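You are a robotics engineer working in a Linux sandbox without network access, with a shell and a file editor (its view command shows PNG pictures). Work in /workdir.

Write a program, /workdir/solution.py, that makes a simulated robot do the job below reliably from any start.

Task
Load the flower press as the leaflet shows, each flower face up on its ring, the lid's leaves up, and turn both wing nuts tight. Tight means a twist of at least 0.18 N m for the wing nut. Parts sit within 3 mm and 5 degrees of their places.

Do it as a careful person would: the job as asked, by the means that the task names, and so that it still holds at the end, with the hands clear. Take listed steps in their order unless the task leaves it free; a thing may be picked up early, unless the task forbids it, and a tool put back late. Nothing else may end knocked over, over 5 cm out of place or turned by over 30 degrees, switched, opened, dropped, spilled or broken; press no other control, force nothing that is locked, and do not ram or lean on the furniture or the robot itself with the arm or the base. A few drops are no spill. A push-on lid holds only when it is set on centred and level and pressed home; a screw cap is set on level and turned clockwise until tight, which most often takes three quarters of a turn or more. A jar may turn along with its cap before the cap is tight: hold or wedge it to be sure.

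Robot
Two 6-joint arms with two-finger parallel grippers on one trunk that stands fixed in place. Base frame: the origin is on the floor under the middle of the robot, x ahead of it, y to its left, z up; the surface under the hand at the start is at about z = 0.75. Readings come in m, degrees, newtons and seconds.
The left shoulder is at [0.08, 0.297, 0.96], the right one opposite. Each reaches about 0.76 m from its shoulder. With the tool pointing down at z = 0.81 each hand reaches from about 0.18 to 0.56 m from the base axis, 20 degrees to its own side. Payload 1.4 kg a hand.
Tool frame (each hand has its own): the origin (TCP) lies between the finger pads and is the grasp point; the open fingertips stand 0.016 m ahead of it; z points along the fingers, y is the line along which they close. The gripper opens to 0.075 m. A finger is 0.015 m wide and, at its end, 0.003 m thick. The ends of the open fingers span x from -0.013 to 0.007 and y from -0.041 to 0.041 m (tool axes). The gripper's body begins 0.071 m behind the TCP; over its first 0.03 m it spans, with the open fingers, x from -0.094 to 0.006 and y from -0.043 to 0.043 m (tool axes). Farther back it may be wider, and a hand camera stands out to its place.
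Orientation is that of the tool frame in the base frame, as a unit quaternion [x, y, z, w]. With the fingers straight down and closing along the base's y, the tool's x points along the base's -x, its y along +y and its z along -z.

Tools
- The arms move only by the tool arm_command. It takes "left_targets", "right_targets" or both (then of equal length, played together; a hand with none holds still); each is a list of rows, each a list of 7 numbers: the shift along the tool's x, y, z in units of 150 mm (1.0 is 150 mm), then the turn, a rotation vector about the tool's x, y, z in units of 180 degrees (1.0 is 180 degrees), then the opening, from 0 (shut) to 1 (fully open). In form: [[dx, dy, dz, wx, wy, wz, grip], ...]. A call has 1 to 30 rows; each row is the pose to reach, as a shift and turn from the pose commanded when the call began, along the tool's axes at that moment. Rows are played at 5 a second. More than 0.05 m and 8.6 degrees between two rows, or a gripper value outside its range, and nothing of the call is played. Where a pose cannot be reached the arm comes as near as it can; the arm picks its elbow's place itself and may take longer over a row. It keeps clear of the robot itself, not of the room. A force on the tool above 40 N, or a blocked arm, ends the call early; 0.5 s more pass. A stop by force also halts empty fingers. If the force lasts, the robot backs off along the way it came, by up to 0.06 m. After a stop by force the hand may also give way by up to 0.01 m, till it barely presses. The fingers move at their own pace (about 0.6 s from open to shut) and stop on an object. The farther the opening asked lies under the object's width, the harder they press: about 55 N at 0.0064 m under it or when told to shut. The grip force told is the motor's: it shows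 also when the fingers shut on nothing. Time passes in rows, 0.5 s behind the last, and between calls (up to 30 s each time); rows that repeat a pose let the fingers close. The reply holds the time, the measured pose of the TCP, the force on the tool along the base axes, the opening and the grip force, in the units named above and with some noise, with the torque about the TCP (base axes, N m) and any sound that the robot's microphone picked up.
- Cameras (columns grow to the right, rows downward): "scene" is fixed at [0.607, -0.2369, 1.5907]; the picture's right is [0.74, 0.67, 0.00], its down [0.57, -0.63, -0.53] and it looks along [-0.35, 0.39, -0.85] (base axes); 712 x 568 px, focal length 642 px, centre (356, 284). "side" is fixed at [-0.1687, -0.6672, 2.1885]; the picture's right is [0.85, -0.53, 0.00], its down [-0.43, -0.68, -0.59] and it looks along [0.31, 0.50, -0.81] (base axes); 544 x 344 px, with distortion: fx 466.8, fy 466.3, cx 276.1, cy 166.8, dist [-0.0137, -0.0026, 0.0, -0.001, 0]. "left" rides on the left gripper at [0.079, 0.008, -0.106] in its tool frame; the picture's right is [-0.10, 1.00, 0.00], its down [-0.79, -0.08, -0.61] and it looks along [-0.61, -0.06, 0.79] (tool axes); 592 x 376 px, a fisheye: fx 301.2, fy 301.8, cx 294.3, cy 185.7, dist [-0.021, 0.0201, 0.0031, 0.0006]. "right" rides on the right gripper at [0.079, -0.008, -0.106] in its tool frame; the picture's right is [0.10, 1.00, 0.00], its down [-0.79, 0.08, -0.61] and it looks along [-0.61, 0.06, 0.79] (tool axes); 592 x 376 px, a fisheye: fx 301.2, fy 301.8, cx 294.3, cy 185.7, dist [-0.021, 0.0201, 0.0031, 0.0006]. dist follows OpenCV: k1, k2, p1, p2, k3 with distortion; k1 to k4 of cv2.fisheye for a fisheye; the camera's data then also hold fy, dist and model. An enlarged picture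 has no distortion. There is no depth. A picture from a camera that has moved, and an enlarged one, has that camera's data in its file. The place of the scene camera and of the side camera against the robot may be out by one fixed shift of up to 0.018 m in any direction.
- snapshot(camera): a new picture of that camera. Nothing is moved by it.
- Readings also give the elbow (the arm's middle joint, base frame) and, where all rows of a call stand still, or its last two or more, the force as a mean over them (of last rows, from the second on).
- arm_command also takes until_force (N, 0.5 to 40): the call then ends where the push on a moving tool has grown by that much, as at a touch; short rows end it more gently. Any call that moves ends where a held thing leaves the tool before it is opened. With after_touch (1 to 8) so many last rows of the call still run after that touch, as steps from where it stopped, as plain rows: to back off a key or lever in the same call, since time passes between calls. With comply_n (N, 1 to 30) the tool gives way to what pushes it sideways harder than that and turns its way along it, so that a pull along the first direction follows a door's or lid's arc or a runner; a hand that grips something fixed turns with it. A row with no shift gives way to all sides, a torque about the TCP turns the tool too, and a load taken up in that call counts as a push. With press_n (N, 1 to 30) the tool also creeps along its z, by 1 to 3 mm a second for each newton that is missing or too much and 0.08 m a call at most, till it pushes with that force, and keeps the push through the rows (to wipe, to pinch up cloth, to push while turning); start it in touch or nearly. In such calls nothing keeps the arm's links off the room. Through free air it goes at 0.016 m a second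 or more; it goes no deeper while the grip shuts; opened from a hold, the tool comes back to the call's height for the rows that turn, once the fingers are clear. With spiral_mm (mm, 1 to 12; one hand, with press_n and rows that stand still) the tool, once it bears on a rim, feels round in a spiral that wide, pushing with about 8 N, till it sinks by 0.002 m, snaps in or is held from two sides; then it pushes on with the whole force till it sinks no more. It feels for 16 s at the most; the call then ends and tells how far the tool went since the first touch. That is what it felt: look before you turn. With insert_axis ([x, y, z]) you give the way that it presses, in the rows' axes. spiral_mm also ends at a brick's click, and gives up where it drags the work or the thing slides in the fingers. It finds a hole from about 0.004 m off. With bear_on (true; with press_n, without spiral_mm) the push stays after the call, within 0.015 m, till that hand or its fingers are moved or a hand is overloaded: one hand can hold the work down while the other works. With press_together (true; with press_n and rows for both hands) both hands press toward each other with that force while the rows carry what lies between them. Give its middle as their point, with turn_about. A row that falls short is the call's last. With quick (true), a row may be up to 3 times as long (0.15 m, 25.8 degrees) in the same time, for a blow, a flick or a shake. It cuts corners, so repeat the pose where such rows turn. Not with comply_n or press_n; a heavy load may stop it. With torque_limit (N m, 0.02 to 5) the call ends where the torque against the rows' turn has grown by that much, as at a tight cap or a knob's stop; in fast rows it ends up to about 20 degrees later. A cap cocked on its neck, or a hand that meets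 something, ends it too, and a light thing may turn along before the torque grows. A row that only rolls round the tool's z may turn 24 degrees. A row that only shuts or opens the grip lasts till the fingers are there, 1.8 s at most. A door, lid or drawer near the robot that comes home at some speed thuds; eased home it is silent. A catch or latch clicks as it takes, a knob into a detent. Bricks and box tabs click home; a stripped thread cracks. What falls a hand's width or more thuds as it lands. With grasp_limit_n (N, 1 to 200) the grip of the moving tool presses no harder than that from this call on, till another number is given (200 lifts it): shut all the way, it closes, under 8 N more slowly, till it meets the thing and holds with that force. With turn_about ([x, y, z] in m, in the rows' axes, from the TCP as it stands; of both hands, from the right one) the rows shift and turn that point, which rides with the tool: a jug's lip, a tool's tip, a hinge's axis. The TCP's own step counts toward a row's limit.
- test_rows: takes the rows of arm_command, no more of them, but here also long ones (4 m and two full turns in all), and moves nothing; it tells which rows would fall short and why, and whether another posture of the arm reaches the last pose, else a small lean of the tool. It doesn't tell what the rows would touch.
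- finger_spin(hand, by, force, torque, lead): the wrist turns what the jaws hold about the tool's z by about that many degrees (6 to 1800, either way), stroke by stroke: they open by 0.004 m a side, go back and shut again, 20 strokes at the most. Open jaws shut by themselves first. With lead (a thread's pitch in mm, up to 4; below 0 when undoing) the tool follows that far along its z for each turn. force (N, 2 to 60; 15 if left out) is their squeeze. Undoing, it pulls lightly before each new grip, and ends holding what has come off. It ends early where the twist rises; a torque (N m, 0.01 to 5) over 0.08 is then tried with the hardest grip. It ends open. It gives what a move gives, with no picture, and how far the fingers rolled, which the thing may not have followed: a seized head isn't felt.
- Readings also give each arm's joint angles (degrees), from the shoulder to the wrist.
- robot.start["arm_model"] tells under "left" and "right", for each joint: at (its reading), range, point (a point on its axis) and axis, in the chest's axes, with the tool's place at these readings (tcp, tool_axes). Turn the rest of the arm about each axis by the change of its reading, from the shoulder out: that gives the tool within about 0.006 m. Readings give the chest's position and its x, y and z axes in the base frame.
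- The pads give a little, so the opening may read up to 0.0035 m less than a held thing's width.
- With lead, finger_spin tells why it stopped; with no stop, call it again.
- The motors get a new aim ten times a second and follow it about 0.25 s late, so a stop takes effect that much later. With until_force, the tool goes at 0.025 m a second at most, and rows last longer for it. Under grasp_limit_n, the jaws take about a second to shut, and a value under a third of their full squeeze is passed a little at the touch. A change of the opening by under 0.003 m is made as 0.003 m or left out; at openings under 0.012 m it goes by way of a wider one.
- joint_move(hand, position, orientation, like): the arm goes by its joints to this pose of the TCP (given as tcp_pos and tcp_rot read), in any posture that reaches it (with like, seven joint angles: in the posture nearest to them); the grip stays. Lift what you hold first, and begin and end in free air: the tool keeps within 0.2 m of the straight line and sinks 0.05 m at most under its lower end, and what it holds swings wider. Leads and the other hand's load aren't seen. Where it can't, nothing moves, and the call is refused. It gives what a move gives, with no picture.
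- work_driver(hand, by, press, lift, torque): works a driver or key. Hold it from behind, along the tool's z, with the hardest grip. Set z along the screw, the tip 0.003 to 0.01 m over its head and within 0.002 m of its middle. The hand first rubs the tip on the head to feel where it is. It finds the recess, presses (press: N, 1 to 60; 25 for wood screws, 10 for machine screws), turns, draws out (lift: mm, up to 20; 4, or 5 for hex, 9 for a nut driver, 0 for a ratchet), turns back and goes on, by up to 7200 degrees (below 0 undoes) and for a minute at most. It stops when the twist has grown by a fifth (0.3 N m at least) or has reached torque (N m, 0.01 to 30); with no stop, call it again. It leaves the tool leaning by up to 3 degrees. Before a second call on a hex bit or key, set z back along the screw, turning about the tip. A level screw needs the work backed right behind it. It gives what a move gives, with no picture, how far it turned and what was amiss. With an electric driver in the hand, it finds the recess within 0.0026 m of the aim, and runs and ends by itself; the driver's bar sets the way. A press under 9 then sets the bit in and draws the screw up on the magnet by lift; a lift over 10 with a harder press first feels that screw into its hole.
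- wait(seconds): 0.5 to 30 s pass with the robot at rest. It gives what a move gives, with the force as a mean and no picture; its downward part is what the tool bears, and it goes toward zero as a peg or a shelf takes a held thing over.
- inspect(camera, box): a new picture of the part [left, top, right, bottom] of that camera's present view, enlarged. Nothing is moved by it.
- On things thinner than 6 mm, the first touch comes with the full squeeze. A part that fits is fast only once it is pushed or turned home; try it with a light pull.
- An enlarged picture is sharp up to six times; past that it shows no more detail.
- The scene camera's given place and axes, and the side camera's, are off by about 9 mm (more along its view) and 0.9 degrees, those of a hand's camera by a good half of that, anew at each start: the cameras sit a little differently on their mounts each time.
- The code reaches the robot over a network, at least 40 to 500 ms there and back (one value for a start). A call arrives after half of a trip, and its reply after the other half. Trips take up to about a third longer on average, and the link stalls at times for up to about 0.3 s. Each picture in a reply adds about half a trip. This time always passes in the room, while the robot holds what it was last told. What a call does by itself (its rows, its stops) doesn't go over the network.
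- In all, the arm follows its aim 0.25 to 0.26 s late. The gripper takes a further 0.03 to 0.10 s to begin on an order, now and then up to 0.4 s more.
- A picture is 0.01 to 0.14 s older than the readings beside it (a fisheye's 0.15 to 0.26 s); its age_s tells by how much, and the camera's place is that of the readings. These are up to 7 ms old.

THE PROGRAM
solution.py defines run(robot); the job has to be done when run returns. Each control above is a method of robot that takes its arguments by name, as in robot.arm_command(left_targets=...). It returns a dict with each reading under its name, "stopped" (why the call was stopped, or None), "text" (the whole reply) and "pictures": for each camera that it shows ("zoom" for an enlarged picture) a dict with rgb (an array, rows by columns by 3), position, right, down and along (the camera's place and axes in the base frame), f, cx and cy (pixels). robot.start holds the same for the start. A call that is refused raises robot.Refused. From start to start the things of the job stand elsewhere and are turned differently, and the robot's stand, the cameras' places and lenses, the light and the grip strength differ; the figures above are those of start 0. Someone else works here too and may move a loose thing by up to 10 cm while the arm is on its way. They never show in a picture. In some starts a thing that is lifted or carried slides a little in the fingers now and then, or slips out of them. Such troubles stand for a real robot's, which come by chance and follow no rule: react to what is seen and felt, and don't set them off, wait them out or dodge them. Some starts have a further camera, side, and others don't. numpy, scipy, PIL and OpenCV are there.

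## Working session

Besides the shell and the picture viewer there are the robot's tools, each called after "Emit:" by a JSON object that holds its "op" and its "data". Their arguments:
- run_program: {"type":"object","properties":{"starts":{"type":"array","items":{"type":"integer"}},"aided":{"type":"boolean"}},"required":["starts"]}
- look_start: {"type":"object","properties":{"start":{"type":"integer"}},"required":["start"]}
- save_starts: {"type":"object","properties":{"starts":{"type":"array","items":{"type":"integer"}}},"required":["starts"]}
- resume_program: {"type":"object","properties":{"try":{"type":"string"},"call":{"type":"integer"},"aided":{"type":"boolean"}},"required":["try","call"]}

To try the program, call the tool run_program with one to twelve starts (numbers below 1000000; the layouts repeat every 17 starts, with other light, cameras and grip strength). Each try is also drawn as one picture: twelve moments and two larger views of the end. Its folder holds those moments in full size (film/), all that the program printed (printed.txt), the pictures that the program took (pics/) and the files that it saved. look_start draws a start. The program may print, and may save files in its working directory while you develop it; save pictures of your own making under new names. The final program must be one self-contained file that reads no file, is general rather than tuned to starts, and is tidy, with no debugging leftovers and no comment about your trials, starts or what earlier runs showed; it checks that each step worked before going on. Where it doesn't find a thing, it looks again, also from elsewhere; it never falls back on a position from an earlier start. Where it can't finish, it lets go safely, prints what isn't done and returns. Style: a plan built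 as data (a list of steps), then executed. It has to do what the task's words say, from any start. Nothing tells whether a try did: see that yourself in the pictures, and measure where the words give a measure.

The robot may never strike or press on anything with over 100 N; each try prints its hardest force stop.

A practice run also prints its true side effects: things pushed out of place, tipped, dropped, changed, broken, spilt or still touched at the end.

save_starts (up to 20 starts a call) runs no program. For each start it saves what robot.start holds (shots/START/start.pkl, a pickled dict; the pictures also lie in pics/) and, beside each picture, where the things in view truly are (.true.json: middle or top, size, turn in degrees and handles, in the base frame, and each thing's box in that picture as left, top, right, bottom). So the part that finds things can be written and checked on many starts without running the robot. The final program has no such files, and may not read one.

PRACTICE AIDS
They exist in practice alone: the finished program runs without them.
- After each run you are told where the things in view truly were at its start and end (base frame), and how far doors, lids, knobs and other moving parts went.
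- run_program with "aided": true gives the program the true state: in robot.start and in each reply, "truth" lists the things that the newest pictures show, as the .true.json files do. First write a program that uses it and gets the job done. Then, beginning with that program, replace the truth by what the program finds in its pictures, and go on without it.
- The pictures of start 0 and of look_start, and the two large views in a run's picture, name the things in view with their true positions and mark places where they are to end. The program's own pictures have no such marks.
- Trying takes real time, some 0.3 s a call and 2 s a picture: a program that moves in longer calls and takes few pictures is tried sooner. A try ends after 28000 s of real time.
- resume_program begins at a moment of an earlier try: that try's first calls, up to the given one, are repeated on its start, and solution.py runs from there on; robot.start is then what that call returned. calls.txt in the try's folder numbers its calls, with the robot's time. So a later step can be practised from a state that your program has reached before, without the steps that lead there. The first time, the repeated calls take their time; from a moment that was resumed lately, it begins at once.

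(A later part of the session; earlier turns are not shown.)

```bash
cd /workdir && cat src/g_sight.py src/h_hands.py
```

```text
    def relative(self, arm, thing, x):
        """The thing's pose in the camera, for values x of the arm's and the thing's slots."""
        return inv(arm.true_pose(x[..., :-6]) @ arm.mount) @ nudged(thing.origin, x[..., -6:])

    def doubt(self, arm, thing):
        """The covariance of the thing's pose against this arm's camera, in the thing's frame."""
        slot = np.r_[arm.slot, thing.slot]
        believed = self.relative(arm, thing, self.belief.x[slot])
        return self.belief.covariance(
            slot, lambda x: untwist(inv(believed) @ self.relative(arm, thing, x)))

    def fit(self, arm, picture, thing, guess=None, offsets=NEARBY):
        """Fits a thing where it is believed to be, or from a guess of its pose in the camera."""
        guess = inv(arm.camera) @ thing.pose if guess is None else guess
        spread = 2 * self.doubt(arm, thing) + spread_of(*[1 * MM] * 3, 0.3, 0.3, 1)
        return max((Fit(picture, thing.edges, guess @ shift(*offset), spread, REACHES)
                    for offset in offsets), key=lambda fit: fit.match + fit.marked)

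    def absorb(self, arm, thing, fit, gate=40):
        noise = np.linalg.inv(fit.information / 1.5 ** 2 + spread_of(*[1] * 3, *[1e-3] * 3))
        noise += spread_of(*[0.2 * MM] * 3, *[0.1] * 3)
        return self.belief.update(
            np.r_[arm.slot, thing.slot],
            lambda x: untwist(inv(fit.pose) @ self.relative(arm, thing, x)), noise, gate)

    def board_guess(self, arm, picture):
        """Lays the board's outline round its blue, however far off the arm may still be."""
        blue = picture.board_mask()
        if not blue.any():
            return None
        outline = np.zeros(blue.shape, np.uint8)
        cv2.polylines(outline, [cv2.convexHull(cv2.findNonZero(np.uint8(blue)))], True, 1, 3)
        usable = ndimage.binary_erosion(picture.hidden == 0, iterations=6)
        pixels = np.argwhere((outline > 0) & blue & usable)[:, ::-1]
        if len(pixels) < 200:
            return None
        rays = picture.ray(pixels[::len(pixels) // 150])
        slot = np.r_[arm.slot, self.board.slot]
        mean = self.belief.x[slot]
        root = np.linalg.cholesky(self.belief.P[np.ix_(slot, slot)] + 1e-12 * np.eye(len(slot)))

        def misses(u, scale):
            camera = inv(self.relative(arm, self.board, mean + root @ u))
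            outside = (abs(on_level(camera, rays, 0)[:, :2]) - self.board.size[:2] / 2).max(1)
            return np.r_[np.sign(outside) * np.sqrt(np.log1p((outside / scale) ** 2)), u]

        u = np.zeros(len(slot))
        for scale in (0.03, 0.01, 0.004):
            u = least_squares(misses, u, max_nfev=20, args=[scale]).x
        return self.relative(arm, self.board, mean + root @ u)

    def oriented(self, arm):
        """Whether this arm knows where the board is."""
        return np.diag(self.doubt(arm, self.board))[:3].max() < 0.006 ** 2

    def see_board(self, arm, picture):
        guess = None if self.oriented(arm) else self.board_guess(arm, picture)
        if guess is not None or self.oriented(arm):
            fit = self.fit(arm, picture, self.board, guess)
            if fit.match > 0.75 and fit.seen > 0.15:
                self.absorb(arm, self.board, fit)

    def level(self, height):
        return self.board.pose @ shift(z=height - BOARD_TOP)

    def floor_under(self, points, without=None, rim=0.0):
        """The height of what a loose thing at each point would lie on, were that wider by a rim."""
        local = apply(inv(self.board.pose), points)[..., :2]
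        floor = np.full(local.shape[:-1], TABLE)
        for top, size in ((0 * UP, self.board.size), Board.STAND, Board.REST):
            floor[(abs(local - top[:2]) < size[:2] / 2 + rim).all(-1)] = BOARD_TOP + top[2]
        for plate in self.plates:
            if plate.known and plate is not without:
                inside = abs(apply(inv(plate.pose), points)) < plate.size / 2 + rim
                top = np.maximum(floor, plate.pose[2, 3] + plate.rise)
                floor = np.where(inside[..., :2].all(-1), top, floor)
        return floor

    def plate_guesses(self, arm, picture, plate):
        """Level poses at which a patch of the plate's colour has the plate's size and shape."""
        cell, level = 3 * MM, self.level(BOARD_TOP + 0.018 + plate.rise)
        places, colours, covered = picture.flattened(inv(arm.camera) @ level, 0.25, 0.45, cell)
        like = np.exp(-0.5 * norm((colours - plate.colour) / [0.35, 0.11, 0.11]) ** 2) * covered
        offsets = cell * vec(*np.mgrid[-36:37, -36:37], 0)
        found = []
        for yaw in range(-90, 90, 5):
            outside = (abs(offsets @ rz(yaw)) - plate.size / 2)[..., :2].max(-1)
            inside, border = outside < -cell, (outside > cell) & (outside < 4 * cell)
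            score = cv2.filter2D(like, -1, inside / inside.sum() - border / border.sum(),
                                 borderType=cv2.BORDER_CONSTANT)
            peaks = (score > 0.2) & (score == ndimage.maximum_filter(score, 15))
            found += [(value, place, yaw) for value, place in zip(score[peaks], places[peaks])]
        guesses = []
        for _, place, yaw in sorted(found, key=lambda item: -item[0]):
            T = level @ pose(rz(yaw), place)
            if all(norm(gap(T, other)[:3]) > 0.03 for other in guesses):
                T[2, 3] = self.floor_under(T[:3, 3]) + plate.height
                if plate.last_seen is not None and T[:3, 0] @ plate.last_seen[:3, 0] < 0:
                    T = T @ pose(rz(180))
                guesses.append(T)
        return guesses[:3]

    def see_plate(self, arm, picture, plate):
        """Confirms a plate where it is believed to be, or pushed a little from there."""
        for _ in range(2):
            fit = self.fit(arm, picture, plate)
            if fit.good and self.absorb(arm, plate, fit):
                return True
            plate.loosen(2 * PUSHED)
        return False

    def spot_plate(self, arm, picture, plate):
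        """Looks for a plate anywhere in the picture."""
        for guess in self.plate_guesses(arm, picture, plate):
            if all(norm(gap(guess, other.pose)[:2]) > 0.02
                   for other in self.plates if other.known and other is not plate):
                plate.put(guess, FLAT)
                fit = self.fit(arm, picture, plate, offsets=[*NEARBY, (-0.012, 0), (0.012, 0)])
                if fit.good and self.absorb(arm, plate, fit):
                    return True
        plate.origin = None
        return False

    def spot_flower(self, arm, picture, flower):
        """Looks for a flower anywhere in the picture."""
        to_camera = inv(arm.camera)
        level = self.level(PEG_TOP)
        place = picture.rosette(to_camera @ level, flower.colour, 0.23, 0.39, 2 * MM)
        flower.origin = None
        if place is not None:
            point = apply(level, place)
            floor = self.floor_under(point)
            on_peg = floor == STAND_TOP and norm(place[:2] - Board.PEGS[:, :2]).min() < 0.012
            height = (PEG_TOP if on_peg else floor) + flower.height
            flower.put(pose(level[:3, :3] @ rz(90),
                            on_level(arm.camera, apply(to_camera, point), height)), FLAT)
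            if not self.see_flower(arm, picture, flower):
                flower.origin = None
        return flower.known

    def see_flower(self, arm, picture, flower):
        """Confirms a flower within 0.012 m of where it is believed to be."""
        face = inv(arm.camera) @ flower.pose @ shift(z=-PETALS)
        place = picture.rosette(face, flower.colour, 0.034, 0.034, 0.4 * MM)
        if place is None or norm(place) > 0.012:
            return False
        seen = unit(apply(face, place))

        def miss(x):
            return unit(apply(self.relative(arm, flower, x), -PETALS * UP))[..., :2] - seen[:2]

        flower.put(flower.pose, FLAT)
        return self.belief.update(np.r_[arm.slot, flower.slot], miss, spread_of(0.002, 0.002))

    def nut_leads(self, arm, picture):
        """Places in a wide picture where sharp edges run all ways and nothing known lies."""
        to_camera, level = inv(arm.camera), self.level(BOARD_TOP + 0.002)
        for thing in self.things:
            for middle, size in thing.blocks()[thing is self.board:] if thing.known else []:
                corners = middle + (size + 0.006) * grid(*[(-0.5, 0.5)] * 3).T
                picture.hide(apply(to_camera @ thing.pose, corners), rim=2)
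        places, colours, covered = picture.flattened(to_camera @ level, 0.225, 0.42, MM)
        covered = ndimage.binary_erosion(covered & (places[..., 0] < 0.205), iterations=3)
        xx, xy, yy = slopes(colours)
        weight = covered * np.clip(np.sqrt(xx + yy) / 0.05 - 0.4, 0, 1) / (xx + yy + 1e-9)
        xx, xy, yy = (cv2.GaussianBlur(np.float32(weight * part), (0, 0), 9) for part in (xx, xy, yy))
        score = xx + yy - np.hypot(xx - yy, 2 * xy)
        peaks = (score > 0.3) & (score == ndimage.maximum_filter(score, 41))
        return list(zip(score[peaks], apply(level, places[peaks])))

    def match_nut(self, picture, nut, groups, reach):
        """The best fit from groups of guesses in the camera, and its score."""
        fits = []
        for guesses, count in groups:
            scores, poses = picture.search(nut.edges, guesses, 0.6 * MM, reach)
            fits += [Fit(picture, nut.edges, guess, spread_of(*[0.003] * 3, *[8] * 3), NUT_REACHES, 0)
                     for guess in poses[np.argsort(-scores)[:count]]]
        scores = [picture.search(nut.edges, fit.pose[None], 0.3 * MM, 0.4 * MM)[0][0]
                  if fit.seen > 0.4 else 0 for fit in fits]
        return fits[np.argmax(scores)], max(scores)

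    def spot_nut(self, arm, nut, point, least):
        """Looks closely for a nut in any attitude near the point. Returns the score of the best."""
        picture, floor = arm.picture(point, 0.04), self.floor_under(point)
        yaws, tilts, rolls = grid(range(0, 360, 10), (90, 120, 140, 160), range(-30, 31, 15))
        attitudes = ((rz(np.arange(0, 360, 6)) @ rx(Nut.LYING), 2), (rz(np.arange(0, 180, 6)), 3),
                     (rz(yaws) @ ry(rolls) @ rx(tilts), 6))
        groups = [(inv(arm.camera) @ nut.resting(R, point, floor), count) for R, count in attitudes]
        fit, score = self.match_nut(picture, nut, groups, 0.018)
        if GLIMPSED < score < CERTAIN + 0.04:
            again = self.match_nut(picture, nut, [(nut.variants(fit.pose, 24), 6)], 0.006)
            fit, score = max((fit, score), again, key=lambda found: found[1])
        T = arm.camera @ fit.pose
        middle = apply(T, Nut.MIDDLE)
        if any(norm(middle - other.middle) < 0.012
               for other in self.nuts if other.known and other is not nut):
            return 0
        if score > least:
            standing = lean_of(T) < STANDING
            R = (upright(T) if standing else T)[:3, :3]
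            sight = np.arange(-0.015, 0.015, 0.2 * MM)[:, None] * unit(middle - arm.camera[:3, 3])
            poses = pose(R, middle + sight - R @ Nut.MIDDLE)
            rims = apply(poses, nut.rims[:, :3])
            afloat = (rims[..., 2] > self.floor_under(rims, rim=-2.5 * MM)).all(1)
            if afloat[0] and not afloat.all():
                nut.put(poses[afloat.argmin()], SEATED if standing else LEANING)
            else:
                nut.put(T, ANY_WAY)
            self.absorb(arm, nut, fit, np.inf)
        return score

    def see_nut(self, arm, picture, nut):
        """Confirms a nut where it is believed to be, and learns from it."""
        guesses = inv(arm.camera) @ pose(rz(np.array([-6, 0, 6])) @ nut.pose[:3, :3], nut.pose[:3, 3])
        fit, score = self.match_nut(picture, nut, [(guesses, 3)], 0.012)
        nut.loosen(PUSHED)
        return score > CONFIRMED and self.absorb(arm, nut, fit, 80)

    def follow_leads(self, nut, count):
        """Looks closely at the likeliest leads until the nut is found."""
        for _ in range(count):
            settled = self.blanks + [other.middle for other in self.nuts if other.known]
            self.leads = [(score, point) for score, point in self.leads
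                          if all(norm((point - place)[:2]) > 0.02 for place in settled)]
            if nut.known or not self.leads:
                return
            point = max(self.leads, key=lambda lead: lead[0])[1]
            arm = self.nearer(point)
            self.blanks.append(point)
            least = LIKELY
            for along in (-UP, unit(vec(0.4, -0.3 * arm.sign, -1))):
                with contextlib.suppress(Setback):
                    self.view(arm, point, 0.19, along=along)
                    score = self.spot_nut(arm, nut, point, least)
                    least = max(least, score)
                    if not GLIMPSED < score < CERTAIN:
                        break

    def scan(self, arm):
        """Takes a wide picture, and learns from all that lies open in it."""
        picture = arm.picture()
        if arm.mount is arm.told_mount:
            arm.find_mount(picture)
        arm.hide_load(picture)
        self.see_board(arm, picture)
        held = [arm.held for arm in self.arms]
        if self.oriented(arm):
            for plate in self.plates:
                if plate.known:
                    fit = self.fit(arm, picture, plate)
                    if not (fit.good and self.absorb(arm, plate, fit)) and fit.seen > 0.6:
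                        plate.lose()
                if not (plate.known or plate.loaded or plate in held):
                    self.spot_plate(arm, picture, plate)
            for flower in self.flowers:
                if not (flower.known or flower.loaded or flower in held):
                    self.spot_flower(arm, picture, flower)
            self.leads += self.nut_leads(arm, picture)

    def survey(self, arm):
        """Finds the board from its end on this arm's side, then looks along it."""
        for across, along, heading in ((0, 0.28, -75), (0, 0.36, -75), (0, 0.22, -40),
                                       (-0.05, 0.3, 0), (0, 0.42, -90)):
            self.view(arm, apply(self.board.pose, (across, along * arm.sign, 0)), 0.34,
                      heading * arm.sign)
            self.scan(arm)
            if self.oriented(arm):
                break
        else:
            raise Setback(f"the {arm.side} hand does not find the board")
        for along, heading in ((0.22, 15), (0.03, -70)):
            self.view(arm, apply(self.board.pose, (0, along * arm.sign, 0)), 0.3, heading * arm.sign)
            self.scan(arm)

    def locate(self, thing):
        """Searches for a thing whose place is not known, beginning where it was last seen."""
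        if thing.known:
            return
        places = apply(self.board.pose, grid((-0.11, 0.11), (-0.26, -0.09, 0.09, 0.26), [0]).T)
        if thing.last_seen is not None:
            last = vec(*apply(thing.last_seen, thing.blocks()[0][0])[:2], BOARD_TOP)
            places = np.vstack([last, places[np.argsort(norm(places - last))]])
            self.leads, self.blanks = [(1, last)], []
        for heading in (-50, 30):
            for place in places:
                if isinstance(thing, Nut):
                    self.follow_leads(thing, 3)
                if thing.known:
                    return
                arm = self.nearer(place)
                with contextlib.suppress(Setback):
                    self.view(arm, place, 0.25, heading * arm.sign)
                    self.scan(arm)
        if not thing.known:
            raise Setback(f"the {thing.name} is nowhere to be seen")

    def confirm(self, arm, thing, picture=None):
        """Checks a thing, and the hand's load, in one picture taken from where the hand is."""
        picture = picture or arm.picture(thing.middle, thing.size[0] * 0.6 + 0.02)
        if arm.held and not isinstance(arm.held, Nut):
            self.see_load(arm, picture)
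        arm.hide_load(picture)
        see = {Flower: self.see_flower, Nut: self.see_nut}.get(type(thing), self.see_plate)
        if not see(arm, picture, thing):
            thing.lose()
            raise Setback(f"the {thing.name} is not where it was")

    def see_load(self, arm, picture=None, turned=12):
        """Finds how the load sits in the fingers."""
        thing, guess = arm.held, inv(arm.mount) @ arm.hold
        if picture is None:
            picture = arm.picture(apply(arm.pose, arm.hold[:3, 3]), thing.size[0] * 0.6 + 0.012)
        if isinstance(thing, Flower):
            place = picture.rosette(guess @ shift(z=-PETALS), thing.colour, 0.034, 0.034, 0.4 * MM)
            found = None if place is None else guess @ pose(p=place)
        elif isinstance(thing, Nut):
            fit, score = self.match_nut(picture, thing, [(thing.variants(guess, turned), 4)], 0.008)
            found = fit.pose if score > CONFIRMED else None
        else:
            fit = Fit(picture, thing.edges, guess, spread_of(0.004, 0.002, 0.003, 3, 4, 1),
                      (24, 18, *REACHES))
            found = fit.pose if fit.good else None
        if found is None:
            raise Setback(f"the {thing.name} does not sit well in the fingers")
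        arm.hold = arm.mount @ found

    def take(self, arm, thing, target, force, width, touch=False):
        """Picks a thing up with the tool at the target, which follows where the thing is seen."""
        self.park(self.other(arm))
        arm.back_off()
        arm.opening, before = min(FULL_OPENING, width + 0.014), thing.pose
        self.travel(arm, shift(z=HOVER) @ target)
        self.confirm(arm, thing)
        moved = gap(before, thing.pose) * [1, 1, 0, 0, 0, 1]
        target = nudged(pose(p=before[:3, 3]), moved) @ pose(p=-before[:3, 3]) @ target
        arm.settle(shift(z=0.008) @ target, 1.5 * MM, 3 * MM)
        if touch:
            arm.slide(shift(z=-0.003) @ target, 0.003)
        else:
            arm.settle(target, 2 * MM, MM)
        if gap(target, arm.pose)[2] > 0.004:
            thing.lose()
            raise Setback(f"the fingers do not get down round the {thing.name}")
        arm.grasp(thing, force)
        arm.lift(0.015)

    def space(self, thing, poses):
        """How far the thing at each pose would be from the other things and the board's edge."""
        points = apply(poses, thing.points())
        room = (self.board.size / 2 - abs(apply(inv(self.board.pose), points)))[..., :2].min(-1) + 0.02
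        for other in self.things:
            for middle, size in other.blocks()[other is self.board:] if other.known else []:
                if other is not thing and not other.loaded:
                    outside = abs(apply(inv(other.pose), points) - middle) - size / 2
                    room = np.minimum(room, outside[..., :2].max(-1))
        return room.min(-1)

    def places(self, spacing):
        return apply(self.board.pose, grid(np.arange(-0.15, 0.151, spacing),
                                           np.arange(-0.22, 0.151, spacing), [0]).T)

    def set_down(self, arm):
        """Lays the load on a free part of the board, as near as may be."""
        if arm.held is not self.base:
            with contextlib.suppress(Setback):
                self.locate(self.base)
        if not arm.held:
            return
        thing, now = arm.held, arm.pose @ arm.hold
        places = self.places(0.015)
        lying = not isinstance(thing, Nut)
        poses = np.concatenate([
            pose(rz(yaw + yaw_of(now)) if lying else rz(yaw) @ now[:3, :3], places)
            for yaw in (0, -45, 45, 90, -90)])
        tools = poses @ inv(arm.hold)
        lowest = np.minimum(apply(poses[0], thing.points())[:, 2].min() - thing.FEET,
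                            apply(tools[0], hand_points(arm.width))[:, 2].min())
        poses = shift(z=BOARD_TOP - lowest) @ poses
        tools, room = poses @ inv(arm.hold), self.space(thing, poses)
        cost = norm(gap(now, poses) * [5, 5, 0, 0, 0, 0.005]) + 100 * np.maximum(0, 0.035 - room)
        best, _ = self.choose(arm, [tools, shift(z=HOVER) @ tools], cost, opening=arm.width + 0.012)
        if best is None:
            raise Setback(f"there is no place for the {thing.name}")
        self.travel(arm, shift(z=0.012) @ tools[best])
        arm.slide(tools[best], 0.004)
        arm.release()
        thing.lose()


def fingertips(width):
    return grid((-0.006, 0.006), (-width / 2, width / 2), [FINGERTIP]).T


def sunk(tools, width, height, touch):
    """The tool poses moved until both fingertips reach this height, or one if they touch there."""
    tips = apply(tools, fingertips(width))[..., 2]
    tips = np.minimum(tips[:, :2], tips[:, 2:])
    return shift(z=height - (tips.min(1) if touch else tips.max(1))) @ tools
```

```bash
cd /workdir && cat src/i_steps.py src/j_nuts.py
```

```text
# ------------------------------------------------------------------------------ loading the press

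def plate_grips(room, plate):
    """Tool poses that take a plate across its width, their costs, and whether they touch down."""
    headings, tilts, rolls, offsets = grid((0, 180), range(-20, 41, 10), (-8, -4, 0, 4, 8),
                                           (-0.03, -0.015, 0, 0.015))
    tools = plate.pose @ hand(vec(offsets * np.cos(np.radians(headings)), 0, 0), headings, tilts, rolls)
    cost = (tilts / 30) ** 2 + abs(rolls) / 4 + ((offsets + 0.008) / 0.025) ** 2
    height = plate.pose[2, 3] - min(plate.size[2] + 0.5 * MM, 0.01)
    floor = room.floor_under(plate.middle, plate)
    if floor < REST_TOP - MM and height < floor + MM:
        return sunk(tools, plate.size[1], floor, True), cost + abs(rolls), True
    return sunk(tools, plate.size[1], height, False), cost, False


def look_round(room):
    for arm in room.arms:
        room.survey(arm)
    for thing in room.things:
        room.locate(thing)
    room.right.nut, room.left.nut = sorted(room.nuts, key=lambda nut: nut.middle[1])


def site_cost(poses):
    return (((poses[..., 0, 3] - 0.34) / 0.05) ** 2 + (poses[..., 1, 3] / 0.04) ** 2
            + (wrap(yaw_of(poses) - 90, 180) / 15) ** 2)


def site_press(room):
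    """Sets the press crosswise before the robot, where each hand reaches over one stud."""
    base = room.base
    room.locate(base)
    places = room.places(0.01) + UP * base.height
    sites = np.concatenate([pose(rz(yaw), places) for yaw in (-100, -90, -80)])
    sites = np.concatenate([[base.pose], sites[site_cost(sites) < 8]])
    cost = site_cost(sites) + (np.maximum(0, 0.04 - room.space(base, sites)) / 0.012) ** 2
    if cost[0] < cost.min() + 1.5:
        return
    tools, cost, site = *plate_grips(room, base)[:2], sites[cost.argmin()]
    options = []
    for arm, there in itertools.product(room.arms, (site, site @ pose(rz(180)))):
        placed = there @ inv(base.pose) @ tools
        best, total = room.choose(arm, [tools, shift(z=HOVER) @ tools, placed, shift(z=HOVER) @ placed],
                                  cost, without=[base, *room.arms], opening=0.07)
        options.append((total, arm, best, there))
    _, arm, best, site = min(options, key=lambda option: option[0])
    if best is None:
        raise Setback("neither hand can take the base")
    room.take(arm, base, tools[best], FIRM, base.size[1])
    room.travel(arm, shift(z=0.015) @ site @ inv(arm.hold))
    room.see_load(arm)
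    arm.settle(shift(z=0.003) @ site @ inv(arm.hold), 2 * MM)
    arm.slide(shift(z=-0.001) @ site @ inv(arm.hold), 0.003)
    arm.release()
    base.put(pose(rz(yaw_of(base.pose)), vec(*base.pose[:2, 3], site[2, 3])), FLAT)
    room.confirm(arm, base)


def find_front(room):
    """Turns the base's frame so that its lettered side, the leaflet's front, lies toward -y."""
    base, arm = room.base, room.right
    room.locate(base)
    near = -1 if base.pose[0, 1] > 0 else 1
    side = pose(rx(90), base.size * [0, near / 2, -0.5])
    room.view(arm, apply(base.pose, side[:3, 3]), 0.19, yaw_of(base.pose) + 90 * -near,
              unit(vec(0.7, 0, -0.7)))
    picture = arm.picture(base.middle, 0.13)
    room.confirm(arm, base, picture)
    if picture.lettered(room.fit(arm, picture, base).pose @ side) == (near > 0):
        base.origin = base.origin @ pose(rz(180))


def thread_plate(room, plate):
    """Lowers a plate over both studs."""
    base = room.base
    room.locate(base)
    if plate.loaded:
        return
    room.locate(plate)
    covered = [flower for flower in room.flowers if flower.loaded and base.cover is room.white]
    seat = base.rise + max([flower.height for flower in covered], default=0)
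    tools, cost, touch = plate_grips(room, plate)

    def over(height, flip):
        return base.pose @ pose(rz(flip), UP * (height + plate.size[2]))

    options = []
    for arm, flip in itertools.product(room.arms, (0, 180)):
        placed = over(seat, flip) @ inv(plate.pose) @ tools
        best, total = room.choose(
            arm, [tools, shift(z=HOVER) @ tools, placed, shift(z=0.045) @ placed], cost,
            without=[base, plate, room.board, *room.flowers, *room.arms], opening=0.068)
        options.append((total + abs(gap(plate.pose, over(0, flip))[5]) / 400, arm, best, flip))
    _, arm, best, flip = min(options, key=lambda option: option[0])
    if best is None:
        plate.lose()
        raise Setback(f"neither hand can take the {plate.name}")
    room.take(arm, plate, tools[best], MODERATE, plate.size[1], touch)
    room.see_load(arm)
    for _ in range(4):
        beside = shift(np.array([-0.07, 0.07])) @ over(STUD_HEIGHT + 0.022, flip) @ inv(arm.hold)
        ease = np.minimum(arm.slack(beside) / 10, room.clearance(arm, beside) / 0.008)
        room.travel(arm, beside[np.argmax(np.minimum(ease, 1))])
        room.confirm(arm, base)
        arm.settle(over(STUD_HEIGHT + 0.022, flip) @ inv(arm.hold), 3 * MM, 4 * MM)
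        room.see_load(arm)
        arm.settle(over(STUD_HEIGHT + 0.003, flip) @ inv(arm.hold), 0.7 * MM)
        pressed = over(STUD_HEIGHT - 0.009, flip) @ inv(arm.hold)
        arm.slide(pressed, 0.003)
        if gap(pressed, arm.pose)[2] > 0.004:
            arm.stir(pressed, 2.5 * MM)
        base.loosen(PUSHED)
        room.see_load(arm)
        holes = apply(inv(base.pose) @ arm.pose @ arm.hold, vec([-STUD, STUD], 0, -plate.size[2]))
        if holes[:, 2].max() < STUD_HEIGHT - 0.0033:
            break
        arm.lift(0.03)
    else:
        raise Setback(f"the {plate.name} does not go over the studs")
    arm.slide(shift(z=seat + MM - holes[:, 2].mean()) @ arm.pose, 0.006)
    arm.release()
    base.add_plate(plate, seat)
    for flower in covered:
        flower.origin = None
    room.confirm(arm, base)


def seat_of(room, flower):
    """The pose that a flower has in the middle of its ring."""
    along = RING * (room.flowers.index(flower) - 1)
    return room.base.pose @ shift(along, 0, room.base.rise + flower.height)


def see_on_ring(room, arm, flower):
    """Looks closely at a laid flower. Returns its seat, found from the printed rings alone."""
    pad, seat = room.base.pose @ shift(z=room.base.rise), seat_of(room, flower)
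    picture = arm.picture(seat[:3, 3], 0.055)
    rings = max((Fit(picture, lambda eye: RINGS, inv(arm.camera) @ pad @ shift(*offset),
                     spread_of(*[2 * MM] * 3, 0.3, 0.3, 1), REACHES) for offset in NEARBY),
                key=lambda fit: fit.match)
    seat = rings.pose @ inv(pad) @ seat
    place = picture.rosette(seat @ shift(z=-PETALS), flower.colour, 0.034, 0.034, 0.4 * MM)
    if rings.match < 0.5 or place is None or norm(place) > 0.012:
        room.base.lose()
        flower.lose()
        raise Setback(f"the {flower.name} is not seen on its ring")
    flower.put(arm.camera @ seat @ pose(p=place), FLAT)
    return arm.camera @ seat


def centre_flower(room, arm, flower, seat):
    """Lets the flower onto the pad, and again until it is seen in the middle of its ring.

    It is never moved sideways in touch with the pad, which would drag the press along.
    """
    for attempt in range(7):
        arm.settle(shift(z=0.004) @ seat @ inv(arm.hold), 0.6 * MM, 1.2 * MM)
        arm.open_round(0.004)
        seat = see_on_ring(room, arm, flower)
        if norm(gap(seat, flower.pose)[:2]) < (1 + 0.1 * attempt) * MM:
            return arm.lift(HOVER + 0.01)
        lowered = sunk(arm.pose[None], arm.width, seat[2, 3] - flower.height + MM, True)
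        arm.settle(lowered[0], 2 * MM, MM)
        arm.grasp(flower, GENTLE)
        arm.lift(0.007)
    arm.release()
    raise Setback(f"the {flower.name} does not stay in the middle of its ring")


def lay_flower(room, flower):
    """Lays a flower on its ring on the white pad."""
    base, flower.loaded = room.base, False
    room.locate(base)
    room.locate(flower)
    flip = pose(rz(0 if flower.pose[:3, 0] @ base.pose[:3, 0] > 0 else 180))

    def over(height):
        return shift(z=height) @ seat_of(room, flower) @ flip

    underside = flower.pose[2, 3] - flower.height
    touch = underside - room.floor_under(flower.middle) < 0.004
    headings, tilts = grid(range(-180, 180, 15), range(-20, 41, 10))
    tools = sunk(hand(flower.middle, headings, tilts), flower.size[1],
                 underside - 0.5 * MM * (not touch), touch)
    placed = over(0.002) @ inv(flower.pose) @ tools
    options = []
    for arm in room.arms:
        best, total = room.choose(
            arm, [tools, shift(z=HOVER) @ tools, placed, shift(z=HOVER) @ placed],
            (tilts / 30) ** 2, -0.002, without=[flower, *room.arms], opening=0.044)
        options.append((total, arm, best))
    _, arm, best = min(options, key=lambda option: option[0])
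    if best is None:
        flower.lose()
        raise Setback(f"neither hand can take the {flower.name}")
    room.take(arm, flower, tools[best], GENTLE, flower.size[1], touch)
    room.travel(arm, over(HOVER) @ inv(arm.hold))
    room.confirm(arm, base)
    arm.settle(over(0.009) @ inv(arm.hold), 1.5 * MM)
    centre_flower(room, arm, flower, over(0))
    flower.loaded = True


def check_flowers(room):
    """Looks at all the flowers once more before they are covered, and lays strayed ones again."""
    base, arm = room.base, room.right
    room.locate(base)
    for flower in room.flowers:
        if not (flower.loaded and flower.known):
            lay_flower(room, flower)
    room.view(arm, base.middle, 0.2, yaw_of(base.pose) % 180 - 90)
    room.confirm(arm, base)
    for flower in room.flowers:
        flower.loaded = norm(gap(see_on_ring(room, arm, flower), flower.pose)[:2]) < 1.9 * MM
    if not all(flower.loaded for flower in room.flowers):
        raise Setback("a flower has strayed from its ring")


# ------------------------------------------------------------------------- standing the nuts up
# A pinch is the two points of a nut that the pads meet, and how far askew it may be taken.

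BY_TIPS = MM * np.array([[-17, 0, 14], [17, 0, 14]]), 9.0
BY_FACES = MM * np.array([[0, 0, 0], [0, 0, 9.2]]), 28.0
BY_SIDES = MM * np.array([[0, -6.5, 4.6], [0, 6.5, 4.6]]), 18.0
FINGER_END = MM * vec([6, 0, -6, -12.5, -19, -26], 0, [15.5, 15.5, 15.5, 7.5, 0, -8])
TILTS, STANDING_LEAN = np.linspace(-33, 53, 18), 36


def pad_depth(points):
    """How far points in the tool frame lie within the outline of the pads."""
    x, z = points[..., 0], points[..., 2]
    return np.minimum(np.minimum(5.6 * MM - x, FINGERTIP - z), 0.771 * x - 0.637 * z + 14.3 * MM)


def pinches(room, nut, pinch):
    """Tool poses that pinch a nut so: poses, the nut's width in each, costs, and floor contact."""
    contacts, tolerance = apply(nut.pose, pinch[0]), pinch[1]
    headings, tilts, rolls, offsets = grid(range(0, 360, 5), (-31, -25, -15, 0, 15, 30, 38, 45, 51),
                                           range(-15, 16, 5), MM * np.arange(-6, 7, 2))
    tools = hand(contacts.mean(0), headings, tilts, rolls)
    askew = np.degrees(np.arccos(abs(tools[:, :3, 1] @ unit(contacts[1] - contacts[0])) - 1e-9))
    near = askew < 1.5 * tolerance
    tools, askew, rolls = tools[near], askew[near], rolls[near]
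    across = apply(inv(tools) @ nut.pose, nut.rims[:, :3])[..., 1]
    widths = np.ptp(across, axis=1)
    tools = (shift(z=-0.006) @ pose(p=offsets[near, None] * unit(tools[:, :3, 0] * [1, 1, 0]))
             @ tools @ shift(y=across.min(1) + widths / 2, z=-FINGERTIP))
    lift = np.zeros(len(tools))
    for spread in (widths + 0.02, widths + 0.008, norm(contacts[1] - contacts[0])):
        for side in (-0.5, 0.5):
            ends = apply(tools @ shift(y=side * spread), FINGER_END)
            lift = np.maximum(lift, (room.floor_under(ends, rim=2 * MM) - ends[..., 2]).max(1))
    tools = shift(z=lift) @ tools
    depth = pad_depth(apply(inv(tools), contacts)).min(1)
    cost = (askew / tolerance) ** 2 + (rolls / 12) ** 2 + np.maximum(0, 1 - depth / (4 * MM)) ** 2 * 6
    held = depth > 0.5 * MM
    return tools[held], widths[held], cost[held], lift[held] > 0


def off_rest(nuts, standing):
    """By how many degrees nuts at these poses are off standing, or off lying on their side."""
    rests = rx([0] if standing else [Nut.LYING, -Nut.LYING])[:, 2]
    return np.degrees(np.arccos(np.clip(nuts[..., 2, :3] @ rests.T, -1, 1))).min(-1)


def standing_lean(holds):
    """How near to upright the hand can bring nuts that it holds like this, just over the board."""
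    return off_rest(hand(np.zeros(3), 0, TILTS)[:, None] @ holds, True).min(0)


def from_above(nuts):
    """The tool poses that hold upright nuts by their wing tips."""
    return nuts @ hand(UP * (0.007 + FINGERTIP), 90)


def pick_nut(room, nut, user):
    """Picks a nut up, if possible so that it can then be stood on its foot."""
    tools, widths, cost, touch = map(np.concatenate, zip(*[
        pinches(room, nut, pinch) for pinch in (BY_TIPS, BY_FACES, BY_SIDES)]))
    lean = standing_lean(inv(tools) @ nut.pose)
    cost = cost + np.where(lean < STANDING_LEAN, lean / 30, 8)
    eyes = apply(shift(z=HOVER) @ tools, user.mount[:3, 3])
    sight = nut.middle + np.linspace(0.08, 0.6, 12)[:, None, None] * (eyes - nut.middle)
    cost += 5 * (sight[..., 2] < room.floor_under(sight) + 0.003).any(0)
    for failed in nut.tried:
        cost += 6 * np.exp(-(norm(gap(failed, tools)[:, 3:]) / 25) ** 2)
    options = []
    for arm in room.arms:
        best, total = room.choose(arm, [tools, shift(z=HOVER) @ tools], cost + (arm is not user),
                                  -0.003, tries=1500, without=[nut, *room.arms], opening=0.048)
        options.append((total, arm, best))
    _, arm, best = min(options, key=lambda option: option[0])
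    if best is None:
        nut.lose()
        raise Setback(f"neither hand can take the {nut.name}")
    nut.tried.append(tools[best])
    room.take(arm, nut, tools[best], MODERATE, widths[best], touch[best])
    room.see_load(arm, turned=24)
    nut.tried.clear()
    return arm


def settings(room, arm, standing):
    """Tool poses that set the held nut on a free part of the board, and their costs."""
    attitudes = hand(np.zeros(3), 0, *grid(TILTS, (-10, -5, 0, 5, 10)))
    off = off_rest(attitudes @ arm.hold, standing) + 20 * abs(attitudes[:, 2, 1])
    attitudes = attitudes @ pose(p=-apply(arm.hold, Nut.MIDDLE))
    points = np.vstack([apply(arm.hold, arm.held.rims[:, :3]), fingertips(arm.width)])
    attitudes = shift(z=-apply(attitudes, points)[..., 2].min(1)) @ attitudes
    places = room.places(0.02)
    space = room.space(arm.held, pose(p=places))
    place, heading, attitude = np.int32(
        grid(np.flatnonzero(space > 0.025), range(0, 360, 15), np.argsort(off)[:4]))
    tools = pose(rz(heading), places[place]) @ attitudes[attitude]
    cost = (off[attitude] / 4 + 8 * np.maximum(0, 1 - space[place] / 0.06) ** 2
            + norm(gap(arm.pose, tools) * [2, 2, 0, 0.003, 0.003, 0.003]))
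    reached = arm.slack(tools) > 2
    return tools[reached], cost[reached]


def retakings(nuts, standing):
    """The two likeliest tool poses for taking each nut again, once it has come to rest."""
    places = apply(nuts, Nut.MIDDLE) * [1, 1, 0] + UP * BOARD_TOP
    if standing:
        return [from_above(pose(rz(yaw_of(nuts) + flip), places)) for flip in (0, 180)]
    wings = np.degrees(np.arctan2(nuts[:, 1, 2], nuts[:, 0, 2]))
    return [hand(places + 0.016 * UP, wings + flip, tilt) for flip, tilt in ((0, -31), (180, 50))]


def put_nut(room, arm, user):
    """Stands the held nut where the user can take it, or else lays it down more handily."""
    nut, standing = arm.held, standing_lean(arm.hold[None])[0] < STANDING_LEAN + 4
    tools, cost = settings(room, arm, standing)
    again = np.concatenate(retakings(tools @ arm.hold, standing))
    cost = np.tile(cost, 2) + 10 * np.maximum(0, 1 - user.slack(again) / 12) ** 2
    few = np.argsort(cost)[:2500]
    tools, clear = tools[few % len(tools)], room.clearance(user, again[few], 0.05, room.arms)
    best, _ = room.choose(arm, [tools, shift(z=HOVER) @ tools],
                          cost[few] + 1000 * np.maximum(0, 0.002 - clear), -0.001, tries=1200,
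                          without=room.arms, opening=0.046)
    if best is None:
        raise Setback(f"there is no place for the {nut.name}")
    room.travel(arm, shift(z=0.014) @ tools[best])
    arm.settle(shift(z=0.006) @ tools[best], 3 * MM, 1.5 * MM)
    arm.slide(shift(z=-0.5 * MM) @ tools[best], 0.003)
    arm.release()
    nut.lose()


def stand_nut(room, user):
    """Brings an arm's nut to stand on its foot. Returns the pose in which that arm can take it."""
    nut = user.nut
    for _ in range(5):
        room.locate(nut)
        tools = from_above(upright(nut.pose) @ pose(rz([0, 180])))
        if lean_of(nut.pose) < STANDING:
            best, _ = room.choose(user, [tools, shift(z=HOVER) @ tools], np.zeros(2),
                                  without=[nut, *room.arms], opening=0.048)
            if best is not None:
                return tools[best]
        put_nut(room, pick_nut(room, nut, user), user)
    raise Setback(f"the {nut.name} does not come to stand")
```

```bash
cd /workdir && cat src/k_turn.py src/l_plan.py; cat dev/hook.py; cat mk.sh rep.sh dev/troubles.sh
```

```text
# ------------------------------------------------------------------------- turning the nuts tight

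PITCH, TIGHT = 1 * MM, 0.3
NUT_OPENING, BOSS_OPENING, WING_PLAY = 0.05, 0.0105, 10
BOSS_GRIP = UP * (4 * MM + FINGERTIP)


def end_of(room, arm):
    """Which way along the base the end on this arm's side lies."""
    return arm.sign * np.sign(room.base.pose[1, 0])


def on_stud(room, arm, height):
    return apply(room.base.pose, (STUD * end_of(room, arm), 0, height))


def steady_press(room, arm):
    """Grips the press by this arm's end, leaning away from the other stud."""
    base, end = room.base, end_of(room, arm)
    if arm.astride is base:
        return
    tilts, rolls, places = grid(range(20, 51, 5), (-5, 0, 5), (0.07, 0.078, 0.086))
    tools = base.pose @ hand(vec(end * places, 0, 0), 90 + 90 * end, tilts, rolls)
    tools = sunk(tools @ shift(z=-FINGERTIP), base.size[1], base.pose[2, 3] - 0.006, False)
    backed = tools @ shift(z=-0.05)
    cost = abs(tilts - 40) / 10 + abs(rolls) / 3 + abs(places - 0.078) / 0.01
    best, _ = room.choose(arm, [tools, backed], cost, without=[base, *room.arms], opening=0.07)
    if best is None:
        raise Setback(f"the {arm.side} hand cannot hold the press")
    target = inv(base.pose) @ tools[best]
    arm.opening = FULL_OPENING
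    room.travel(arm, backed[best])
    room.confirm(arm, base)
    arm.astride = base
    arm.slide(base.pose @ target)
    arm.settle(base.pose @ target, 1.5 * MM)
    arm.grip(0, MODERATE)
    base.loosen(PUSHED)
    if not base.fits(arm.width):
        raise Setback("the fingers have missed the press")


def swing(room, arm, point):
    """The first and the last heading of the widest clockwise turn of the tool at a point."""
    ahead = point - arm.shoulder[:3, 3]
    headings = np.degrees(np.arctan2(ahead[1], ahead[0])) + np.arange(150, -151, -5)
    tools = hand(point, headings)
    clear = room.clearance(arm, tools, NUT_OPENING, [room.base, *room.nuts], load=False) > 0
    free = clear & (arm.slack(tools) > 5)
    if free.sum() < 40:
        raise Setback(f"the {arm.side} hand has no room to turn over its stud")
    runs = ndimage.label(free)[0]
    return headings[runs == np.bincount(runs[free]).argmax()][[0, -1]]


def wind(arm, axis, tool, angle, pace):
    """Turns the tool clockwise down the thread. Returns whether it has met a tight twist."""
    angles = np.linspace(0, angle, 1 + int(np.ceil(abs(angle) / pace)))[1:]
    screw = pose(rz(-angles), axis - UP * PITCH * angles[:, None] / 360)
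    stopped = arm.follow(screw @ pose(p=-axis) @ tool, torque_limit=TIGHT, quick=pace > 8)
    return "torque" in (stopped or "")


def start_nut(room, arm):
    """Sets this arm's nut on its stud, and turns it into the thread."""
    base, nut = room.base, arm.nut
    room.take(arm, nut, stand_nut(room, arm), MODERATE, nut.size[0])
    room.see_load(arm)
    first, last = swing(room, arm, on_stud(room, arm, STUD_HEIGHT) + BOSS_GRIP) + [-5, 5]

    def over(height):
        yaw = first + yaw_of(pose(DOWN) @ arm.hold)
        return pose(rz(yaw), on_stud(room, arm, STUD_HEIGHT + height)) @ inv(arm.hold)

    def depth():
        return on_stud(room, arm, STUD_HEIGHT)[2] - (arm.pose @ arm.hold)[2, 3]

    room.travel(arm, over(0.022))
    steady_press(room, room.other(arm))
    for _ in range(4):
        room.confirm(arm, base)
        room.see_load(arm)
        arm.settle(over(0.003), 0.6 * MM)
        pressed = over(-0.006)
        arm.slide(pressed, 0.002)
        room.see_load(arm)
        if depth() > 1.4 * MM:
            foot = (arm.pose @ arm.hold)[:3, 3]
            arm.held, arm.astride, nut.loaded = None, nut, True
            wind(arm, foot, pressed, first - last, 7.5)
            if depth() > 1.9 * MM:
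                break
            wind(arm, foot, arm.pose, last - first, 7.5)
            arm.held, arm.astride, nut.loaded = nut, None, False
        arm.slide(over(0.022))
    else:
        raise Setback(f"the {nut.name} does not go onto its stud")
    nut.put(upright(arm.pose @ arm.hold), ON_STUD)
    arm.grip(NUT_OPENING)
    face_nut(room, arm)
    see_on_stud(room, arm)


def see_on_stud(room, arm):
    """Confirms a nut on its stud. Returns how far it is turned back from where it was believed."""
    nut = arm.nut
    guesses = inv(arm.camera) @ nut.pose @ pose(rz(np.arange(0, 180, 8)))
    fit, score = room.match_nut(arm.picture(nut.middle, 0.04), nut, [(guesses, 3)], 0.009)
    turned = yaw_of(arm.camera @ fit.pose) - yaw_of(nut.pose)
    nut.origin = nut.origin @ pose(rz(turned))
    nut.loosen(ON_STUD * [2, 2, 0.1, 0.5, 0.5, 1])
    if score < CONFIRMED or not room.absorb(arm, nut, fit, 80):
        nut.lose()
        raise Setback(f"the {nut.name} is not seen on its stud")
    return wrap(turned, 180)


def face_nut(room, arm):
    """Swings the open hand back round its nut. Returns its aim, and the angle then left ahead."""
    point = arm.nut.pose[:3, 3] + BOSS_GRIP
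    first, last = swing(room, arm, point)
    heading = first - (first - yaw_of(arm.nut.pose) + WING_PLAY) % 180
    tool = hand(point, heading)
    if norm(gap(arm.pose, tool)[3:]) > 12:
        arm.sweep(room.leg(arm, arm.pose, tool))
    return tool, heading - last


def reach_nut(room, arm):
    """Brings the open fingers round a nut on its stud, while the other hand steadies the press."""
    nut = arm.nut
    if arm.astride is nut:
        return
    room.locate(room.base)
    if site_cost(room.base.pose) > 12:
        site_press(room)
    stud = on_stud(room, arm, STUD_HEIGHT - 0.005)
    if nut.loaded and nut.known:
        nut.put(shift(*stud[:2], nut.pose[2, 3]), ON_STUD)
    elif nut.loaded:
        nut.lose(pose(p=stud))
    room.locate(nut)
    nut.loaded = norm(nut.pose[:3, 3] - stud) < 0.01 and lean_of(nut.pose) < 10
    if not nut.loaded:
        return start_nut(room, arm)
    steady_press(room, room.other(arm))
    point = nut.pose[:3, 3] + BOSS_GRIP
    tool = hand(point, swing(room, arm, point)[0] - 50)
    room.travel(arm, shift(z=HOVER) @ tool)
    see_on_stud(room, arm)
    arm.astride, arm.opening = nut, NUT_OPENING
    arm.slide(pose(tool[:3, :3], nut.pose[:3, 3] + BOSS_GRIP))
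    face_nut(room, arm)
    see_on_stud(room, arm)


def stroke(room, arm, pace):
    """Closes the fingers lightly on the nut's boss, so that they drive a wing, and turns.

    Returns how far the nut has gone, and whether it has resisted with a tight twist.
    """
    nut = arm.nut
    tool, angle = face_nut(room, arm)
    arm.settle(tool, 2 * MM, 1.5 * MM)
    arm.grip(BOSS_OPENING, FIRM)
    if arm.width > 0.02:
        raise Setback(f"the fingers do not close round the {nut.name}")
    before = arm.pose
    resisted = wind(arm, nut.pose[:3, 3], tool, angle, pace)
    turned = (10 - gap(before, arm.pose)[5]) % 360 - 10
    nut.origin = shift(z=-PITCH * turned / 360) @ nut.origin @ pose(rz(-turned))
    arm.grip(NUT_OPENING)
    face_nut(room, arm)
    return turned - see_on_stud(room, arm), resisted


def screw_on(room, arm):
    """Puts this arm's nut on, and runs it down its stud until it is about to touch the lid."""
    reach_nut(room, arm)
    for _ in range(16):
        above = arm.nut.pose[:3, 3] - on_stud(room, arm, room.base.rise)
        if above[2] < 0.7 * PITCH or stroke(room, arm, 14)[1]:
            return
    raise Setback(f"the {arm.nut.name} does not run down its stud")


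def tighten(room, arm):
    """Turns this arm's nut until it resists and goes no farther. Returns how far it has gone."""
    reach_nut(room, arm)
    total = 0
    for _ in range(16):
        turned, resisted = stroke(room, arm, 6.5)
        total += turned
        if resisted and turned < 20:
            return total
    raise Setback(f"the {arm.nut.name} does not come tight")


def tighten_both(room):
    """Tightens the nuts in turn, until one is found tight after the other has been tightened."""
    for visit, arm in enumerate([room.right, room.left] * 4):
        if tighten(room, arm) < 20 and visit > 0:
            return
    raise Setback("the wing nuts do not stay tight")


# -------------------------------------------------------------------------------------- the job

TRIES = 8


def clear_hands(room):
    for arm in room.arms:
        arm.back_off()
    for arm in room.arms:
        room.park(arm)


def make_plan(room):
    """The steps of the job: what each is to achieve, its function, and that function's arguments."""
    return [
        ("find all the parts", look_round),
        ("set the press within reach of both hands", site_press),
        ("find the front of the press", find_front),
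        ("put on the white pad, rings up", thread_plate, room.white),
        *[(f"lay the {flower.name} on its ring", lay_flower, flower) for flower in room.flowers],
        ("check all three flowers", check_flowers),
        ("put on the green pad", thread_plate, room.green),
        ("put on the lid, leaves up", thread_plate, room.lid),
        *[(f"stand the {arm.side} wing nut up", stand_nut, arm) for arm in room.arms],
        *[(f"screw on the {arm.side} wing nut", screw_on, arm) for arm in room.arms],
        ("turn both wing nuts tight", tighten_both),
        ("take the hands clear", clear_hands),
    ]


def let_go(room):
    """Frees both hands: they draw back from the press, and lay down what they carry."""
    for arm in room.arms:
        with contextlib.suppress(Setback, room.robot.Refused):
            arm.back_off()
    for arm in room.arms:
        with contextlib.suppress(Setback, room.robot.Refused):
            arm.slide(room.raised(arm, arm.pose, min(arm.pose[2, 3] + HOVER, 0.87)))
    for arm in room.arms:
        if arm.held:
            room.set_down(arm)


def start_afresh(room):
    """Finds the board anew with both hands, in case something has been seen wrongly."""
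    clear_hands(room)
    room.forget()
    for arm in room.arms:
        room.survey(arm)


def carry_out(room, aim, step, *arguments):
    """Tries a step until it comes off, and tells whether it has."""
    for attempt in range(TRIES):
        try:
            if attempt:
                let_go(room)
            if attempt == TRIES // 2:
                start_afresh(room)
            step(room, *arguments)
            print(f"Done: {aim}.")
            return True
        except Exception as trouble:
            print(f"Trouble ({aim}): {trouble}.")
    return False


def run(robot):
    room = Room(robot)
    plan = make_plan(room)
    while plan and carry_out(room, *plan[0]):
        del plan[0]
    if plan:
        carry_out(room, "let go safely", let_go)
        carry_out(room, "take the hands clear", clear_hands)
        print("Not done: " + "; ".join(aim for aim, *_ in plan) + ".")
"""development logging: keeps every picture with the state of the Room at that moment"""
import press,pickle,sys,io,os
from press import *
np.set_printoptions(suppress=True,linewidth=200,precision=2)
LIMIT=[time.time()+95*60]; ITEMS=[]; ROOM=[None]; K=np.repeat([1000,1],3); TRACE=open('trace.txt','w'); BLOB=open('blob.bin','wb')
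def trace(*a): print(*a,file=TRACE,flush=True)
class Count:
    def __init__(s,r): s.r=r; s.n=0; s.start=r.start; s.Refused=r.Refused; s.clock=0; s.last=None; s.truth=r.start.get('truth')
    def __getattr__(s,k):
        f=getattr(s.r,k)
        def call(**kw):
            if time.time()>LIMIT[0]: raise TimeoutError('wall time')
            s.n+=1; r=f(**kw); s.clock=r.get('clock',s.clock); s.last=r
            if r.get('truth'): s.truth=r['truth']
            if r.get('stopped'): trace('   call',s.n,'STOP',r['stopped'])
            if 'out of reach' in r['text']: trace('   call',s.n,'SHORT',r['text'][:600])
            for l in r['text'].split('\n'):
                if 'sound' in l or 'hear' in l: trace('   call',s.n,l)
            return r
        return call
class P(pickle.Pickler):
    def persistent_id(s,o): return 'robot' if isinstance(o,Count) else None
def freeze(W):
    b=io.BytesIO(); P(b).dump(W); return b.getvalue()
def thaw(data,robot):
    u=pickle.Unpickler(io.BytesIO(data)); u.persistent_load=lambda i: robot; return u.load()
_pic=Arm.picture
def picture(s,*a,**k):
    r0=s.reading; p=_pic(s,*a,**k); r=s.robot.last; W=ROOM[0]; p.index=len(ITEMS); tag=sys._getframe(1).f_code.co_name
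    z=dict(r['pictures']['zoom']); data=cv2.imencode('.png',z['rgb'],[cv2.IMWRITE_PNG_COMPRESSION,1])[1].tobytes(); z['rgb']=(BLOB.tell(),len(data)); BLOB.write(data); BLOB.flush()
    ITEMS.append(dict(side=s.side,pic=z,tag=tag,state=freeze(W),truth=r.get('truth'),call=s.robot.n))
    trace('pic',p.index,'call',s.robot.n,'t',s.robot.clock,s.side,tag,sys._getframe(2).f_code.co_name)
    return p
Arm.picture=picture
_fit=Fit.__init__
def fit(s,picture,model,guess,*a,**k):
    _fit(s,picture,model,guess,*a,**k)
    if not isinstance(getattr(model,'__self__',None),Nut): pass
    if 0: trace('   fit',getattr(getattr(model,'__self__',None),'name','?'),'match %.2f marked %.2f seen %.2f'%(s.match,s.marked,s.seen),untwist(inv(guess)@s.pose)*K)
Fit.__init__=fit
_up=Belief.update
def update(s,*a,**k):
    r=_up(s,*a,**k); trace('   surprise %.1f'%s.surprise,'' if r else 'REJECTED'); return r
Belief.update=update
_init=Room.__init__
def init(s,robot): ROOM[0]=s; _init(s,robot)
Room.__init__=init
_settle=Arm.settle; _slide=Arm.slide
def settle(s,T,*a,**k):
    s.log=[]; r=_settle(s,T,*a,**k)
    trace('   settle',a[:1],[np.round(gap(p,T)[:3]*1000,1).tolist() for p in s.log],gap(s.pose,T)[3:],'F',s.force); s.log=[]; return r
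def slide(s,*a,**k):
    r=_slide(s,*a,**k); s.__dict__.setdefault('log',[]).append(s.pose); return r
Arm.settle=settle; Arm.slide=slide
MARKS={}
def mark(name):
    W=ROOM[0]; MARKS[name]=(W.robot.n,freeze(W)); print('MARK',name,'call',W.robot.n,'t',W.robot.clock); trace('MARK',name,'call',W.robot.n)
def restore(run,name,robot):
    n,data=pickle.load(open(f'/workdir/runs/{run}/marks.pkl','rb'))[name]; robot.n=n; W=ROOM[0]=thaw(data,robot)
    for a in W.arms: a.__dict__.setdefault('shyness',0); a.__dict__.setdefault('stirred',False); a.__dict__.setdefault('astride',W.base if a.__dict__.get('steadying') else None)
    W.base.__dict__.setdefault('filled',set()); return W
def save(robot=None):
    pickle.dump(dict(items=ITEMS),open('log.pkl','wb')); pickle.dump(MARKS,open('marks.pkl','wb'))
def fmt(T): return '%s yaw %.1f lean %.1f'%(np.round(T[:3,3]*1000,1),yaw_of(T),lean_of(T))
def tr(name): return [(x['centre'],x['yaw'],x.get('tilt')) for x in (ROOM[0].robot.truth or []) if name in x['name']]

_rfit=Room.fit; _mn=Room.match_nut
def rfit(s,arm,picture,thing,*a,**k):
    f=_rfit(s,arm,picture,thing,*a,**k); trace('   fit',thing.name,'match %.2f marked %.2f seen %.2f'%(f.match,f.marked,f.seen),untwist(inv(inv(arm.camera)@thing.pose)@f.pose)*K); return f
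def mn(s,picture,nut,groups,reach):
    f,sc=_mn(s,picture,nut,groups,reach); g=groups[0][0]; trace('   nut score %.2f match %.2f seen %.2f'%(sc,f.match,f.seen),untwist(inv(g[len(g)//2])@f.pose)*K if len(groups)==1 else ''); picture.nutfit=f.pose
    if hasattr(picture,'index'): ITEMS[picture.index]['nutfit']=f.pose
    return f,sc
Room.fit=rfit; Room.match_nut=mn
_sl=Room.see_load
def sl(s,arm,*a,**k):
    h=arm.hold; _sl(s,arm,*a,**k); trace('   load',arm.held.name,'w %.1f'%(arm.width*1000),untwist(inv(h)@arm.hold)*K)
Room.see_load=sl
def attempt(W,f,*a):
    for i in range(3):
        try: return f(W,*a)
        except Setback as e:
            print('SETBACK',e,'call',W.robot.n); trace('SETBACK',e)
            for arm in W.arms:
                if arm.held: W.set_down(arm)
    raise RuntimeError
#!/bin/bash
printf "import sys\nsys.path.insert(0,'/workdir/dev')\nfrom $1 import run\n" > /workdir/solution.py
#!/bin/bash
for d in /workdir/runs/$1_start*; do echo "== $(basename $d) $(grep -c Done: $d/report.txt) steps, $(grep -a '^t ' $d/report.txt | tail -1 | cut -d' ' -f1-4)"; grep -a -v 'Done:\|      off\|wind \|      nuts' $d/report.txt | cut -c1-${2:-200}; done
#!/bin/bash
# the trace from the last picture before each trouble
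for d in /workdir/runs/$1_start*; do awk -v n=$(basename $d) '/^pic /{buf=$1" "$2" "$3" "$4" "$7" "$8" "$9} !/^pic /&&!/MARK|Done|settle|wind|  off /{buf=buf"\n      "$0} /Trouble/{print "== "n" "buf; buf=""}' $d/trace.txt | cut -c1-${2:-170}; done
```

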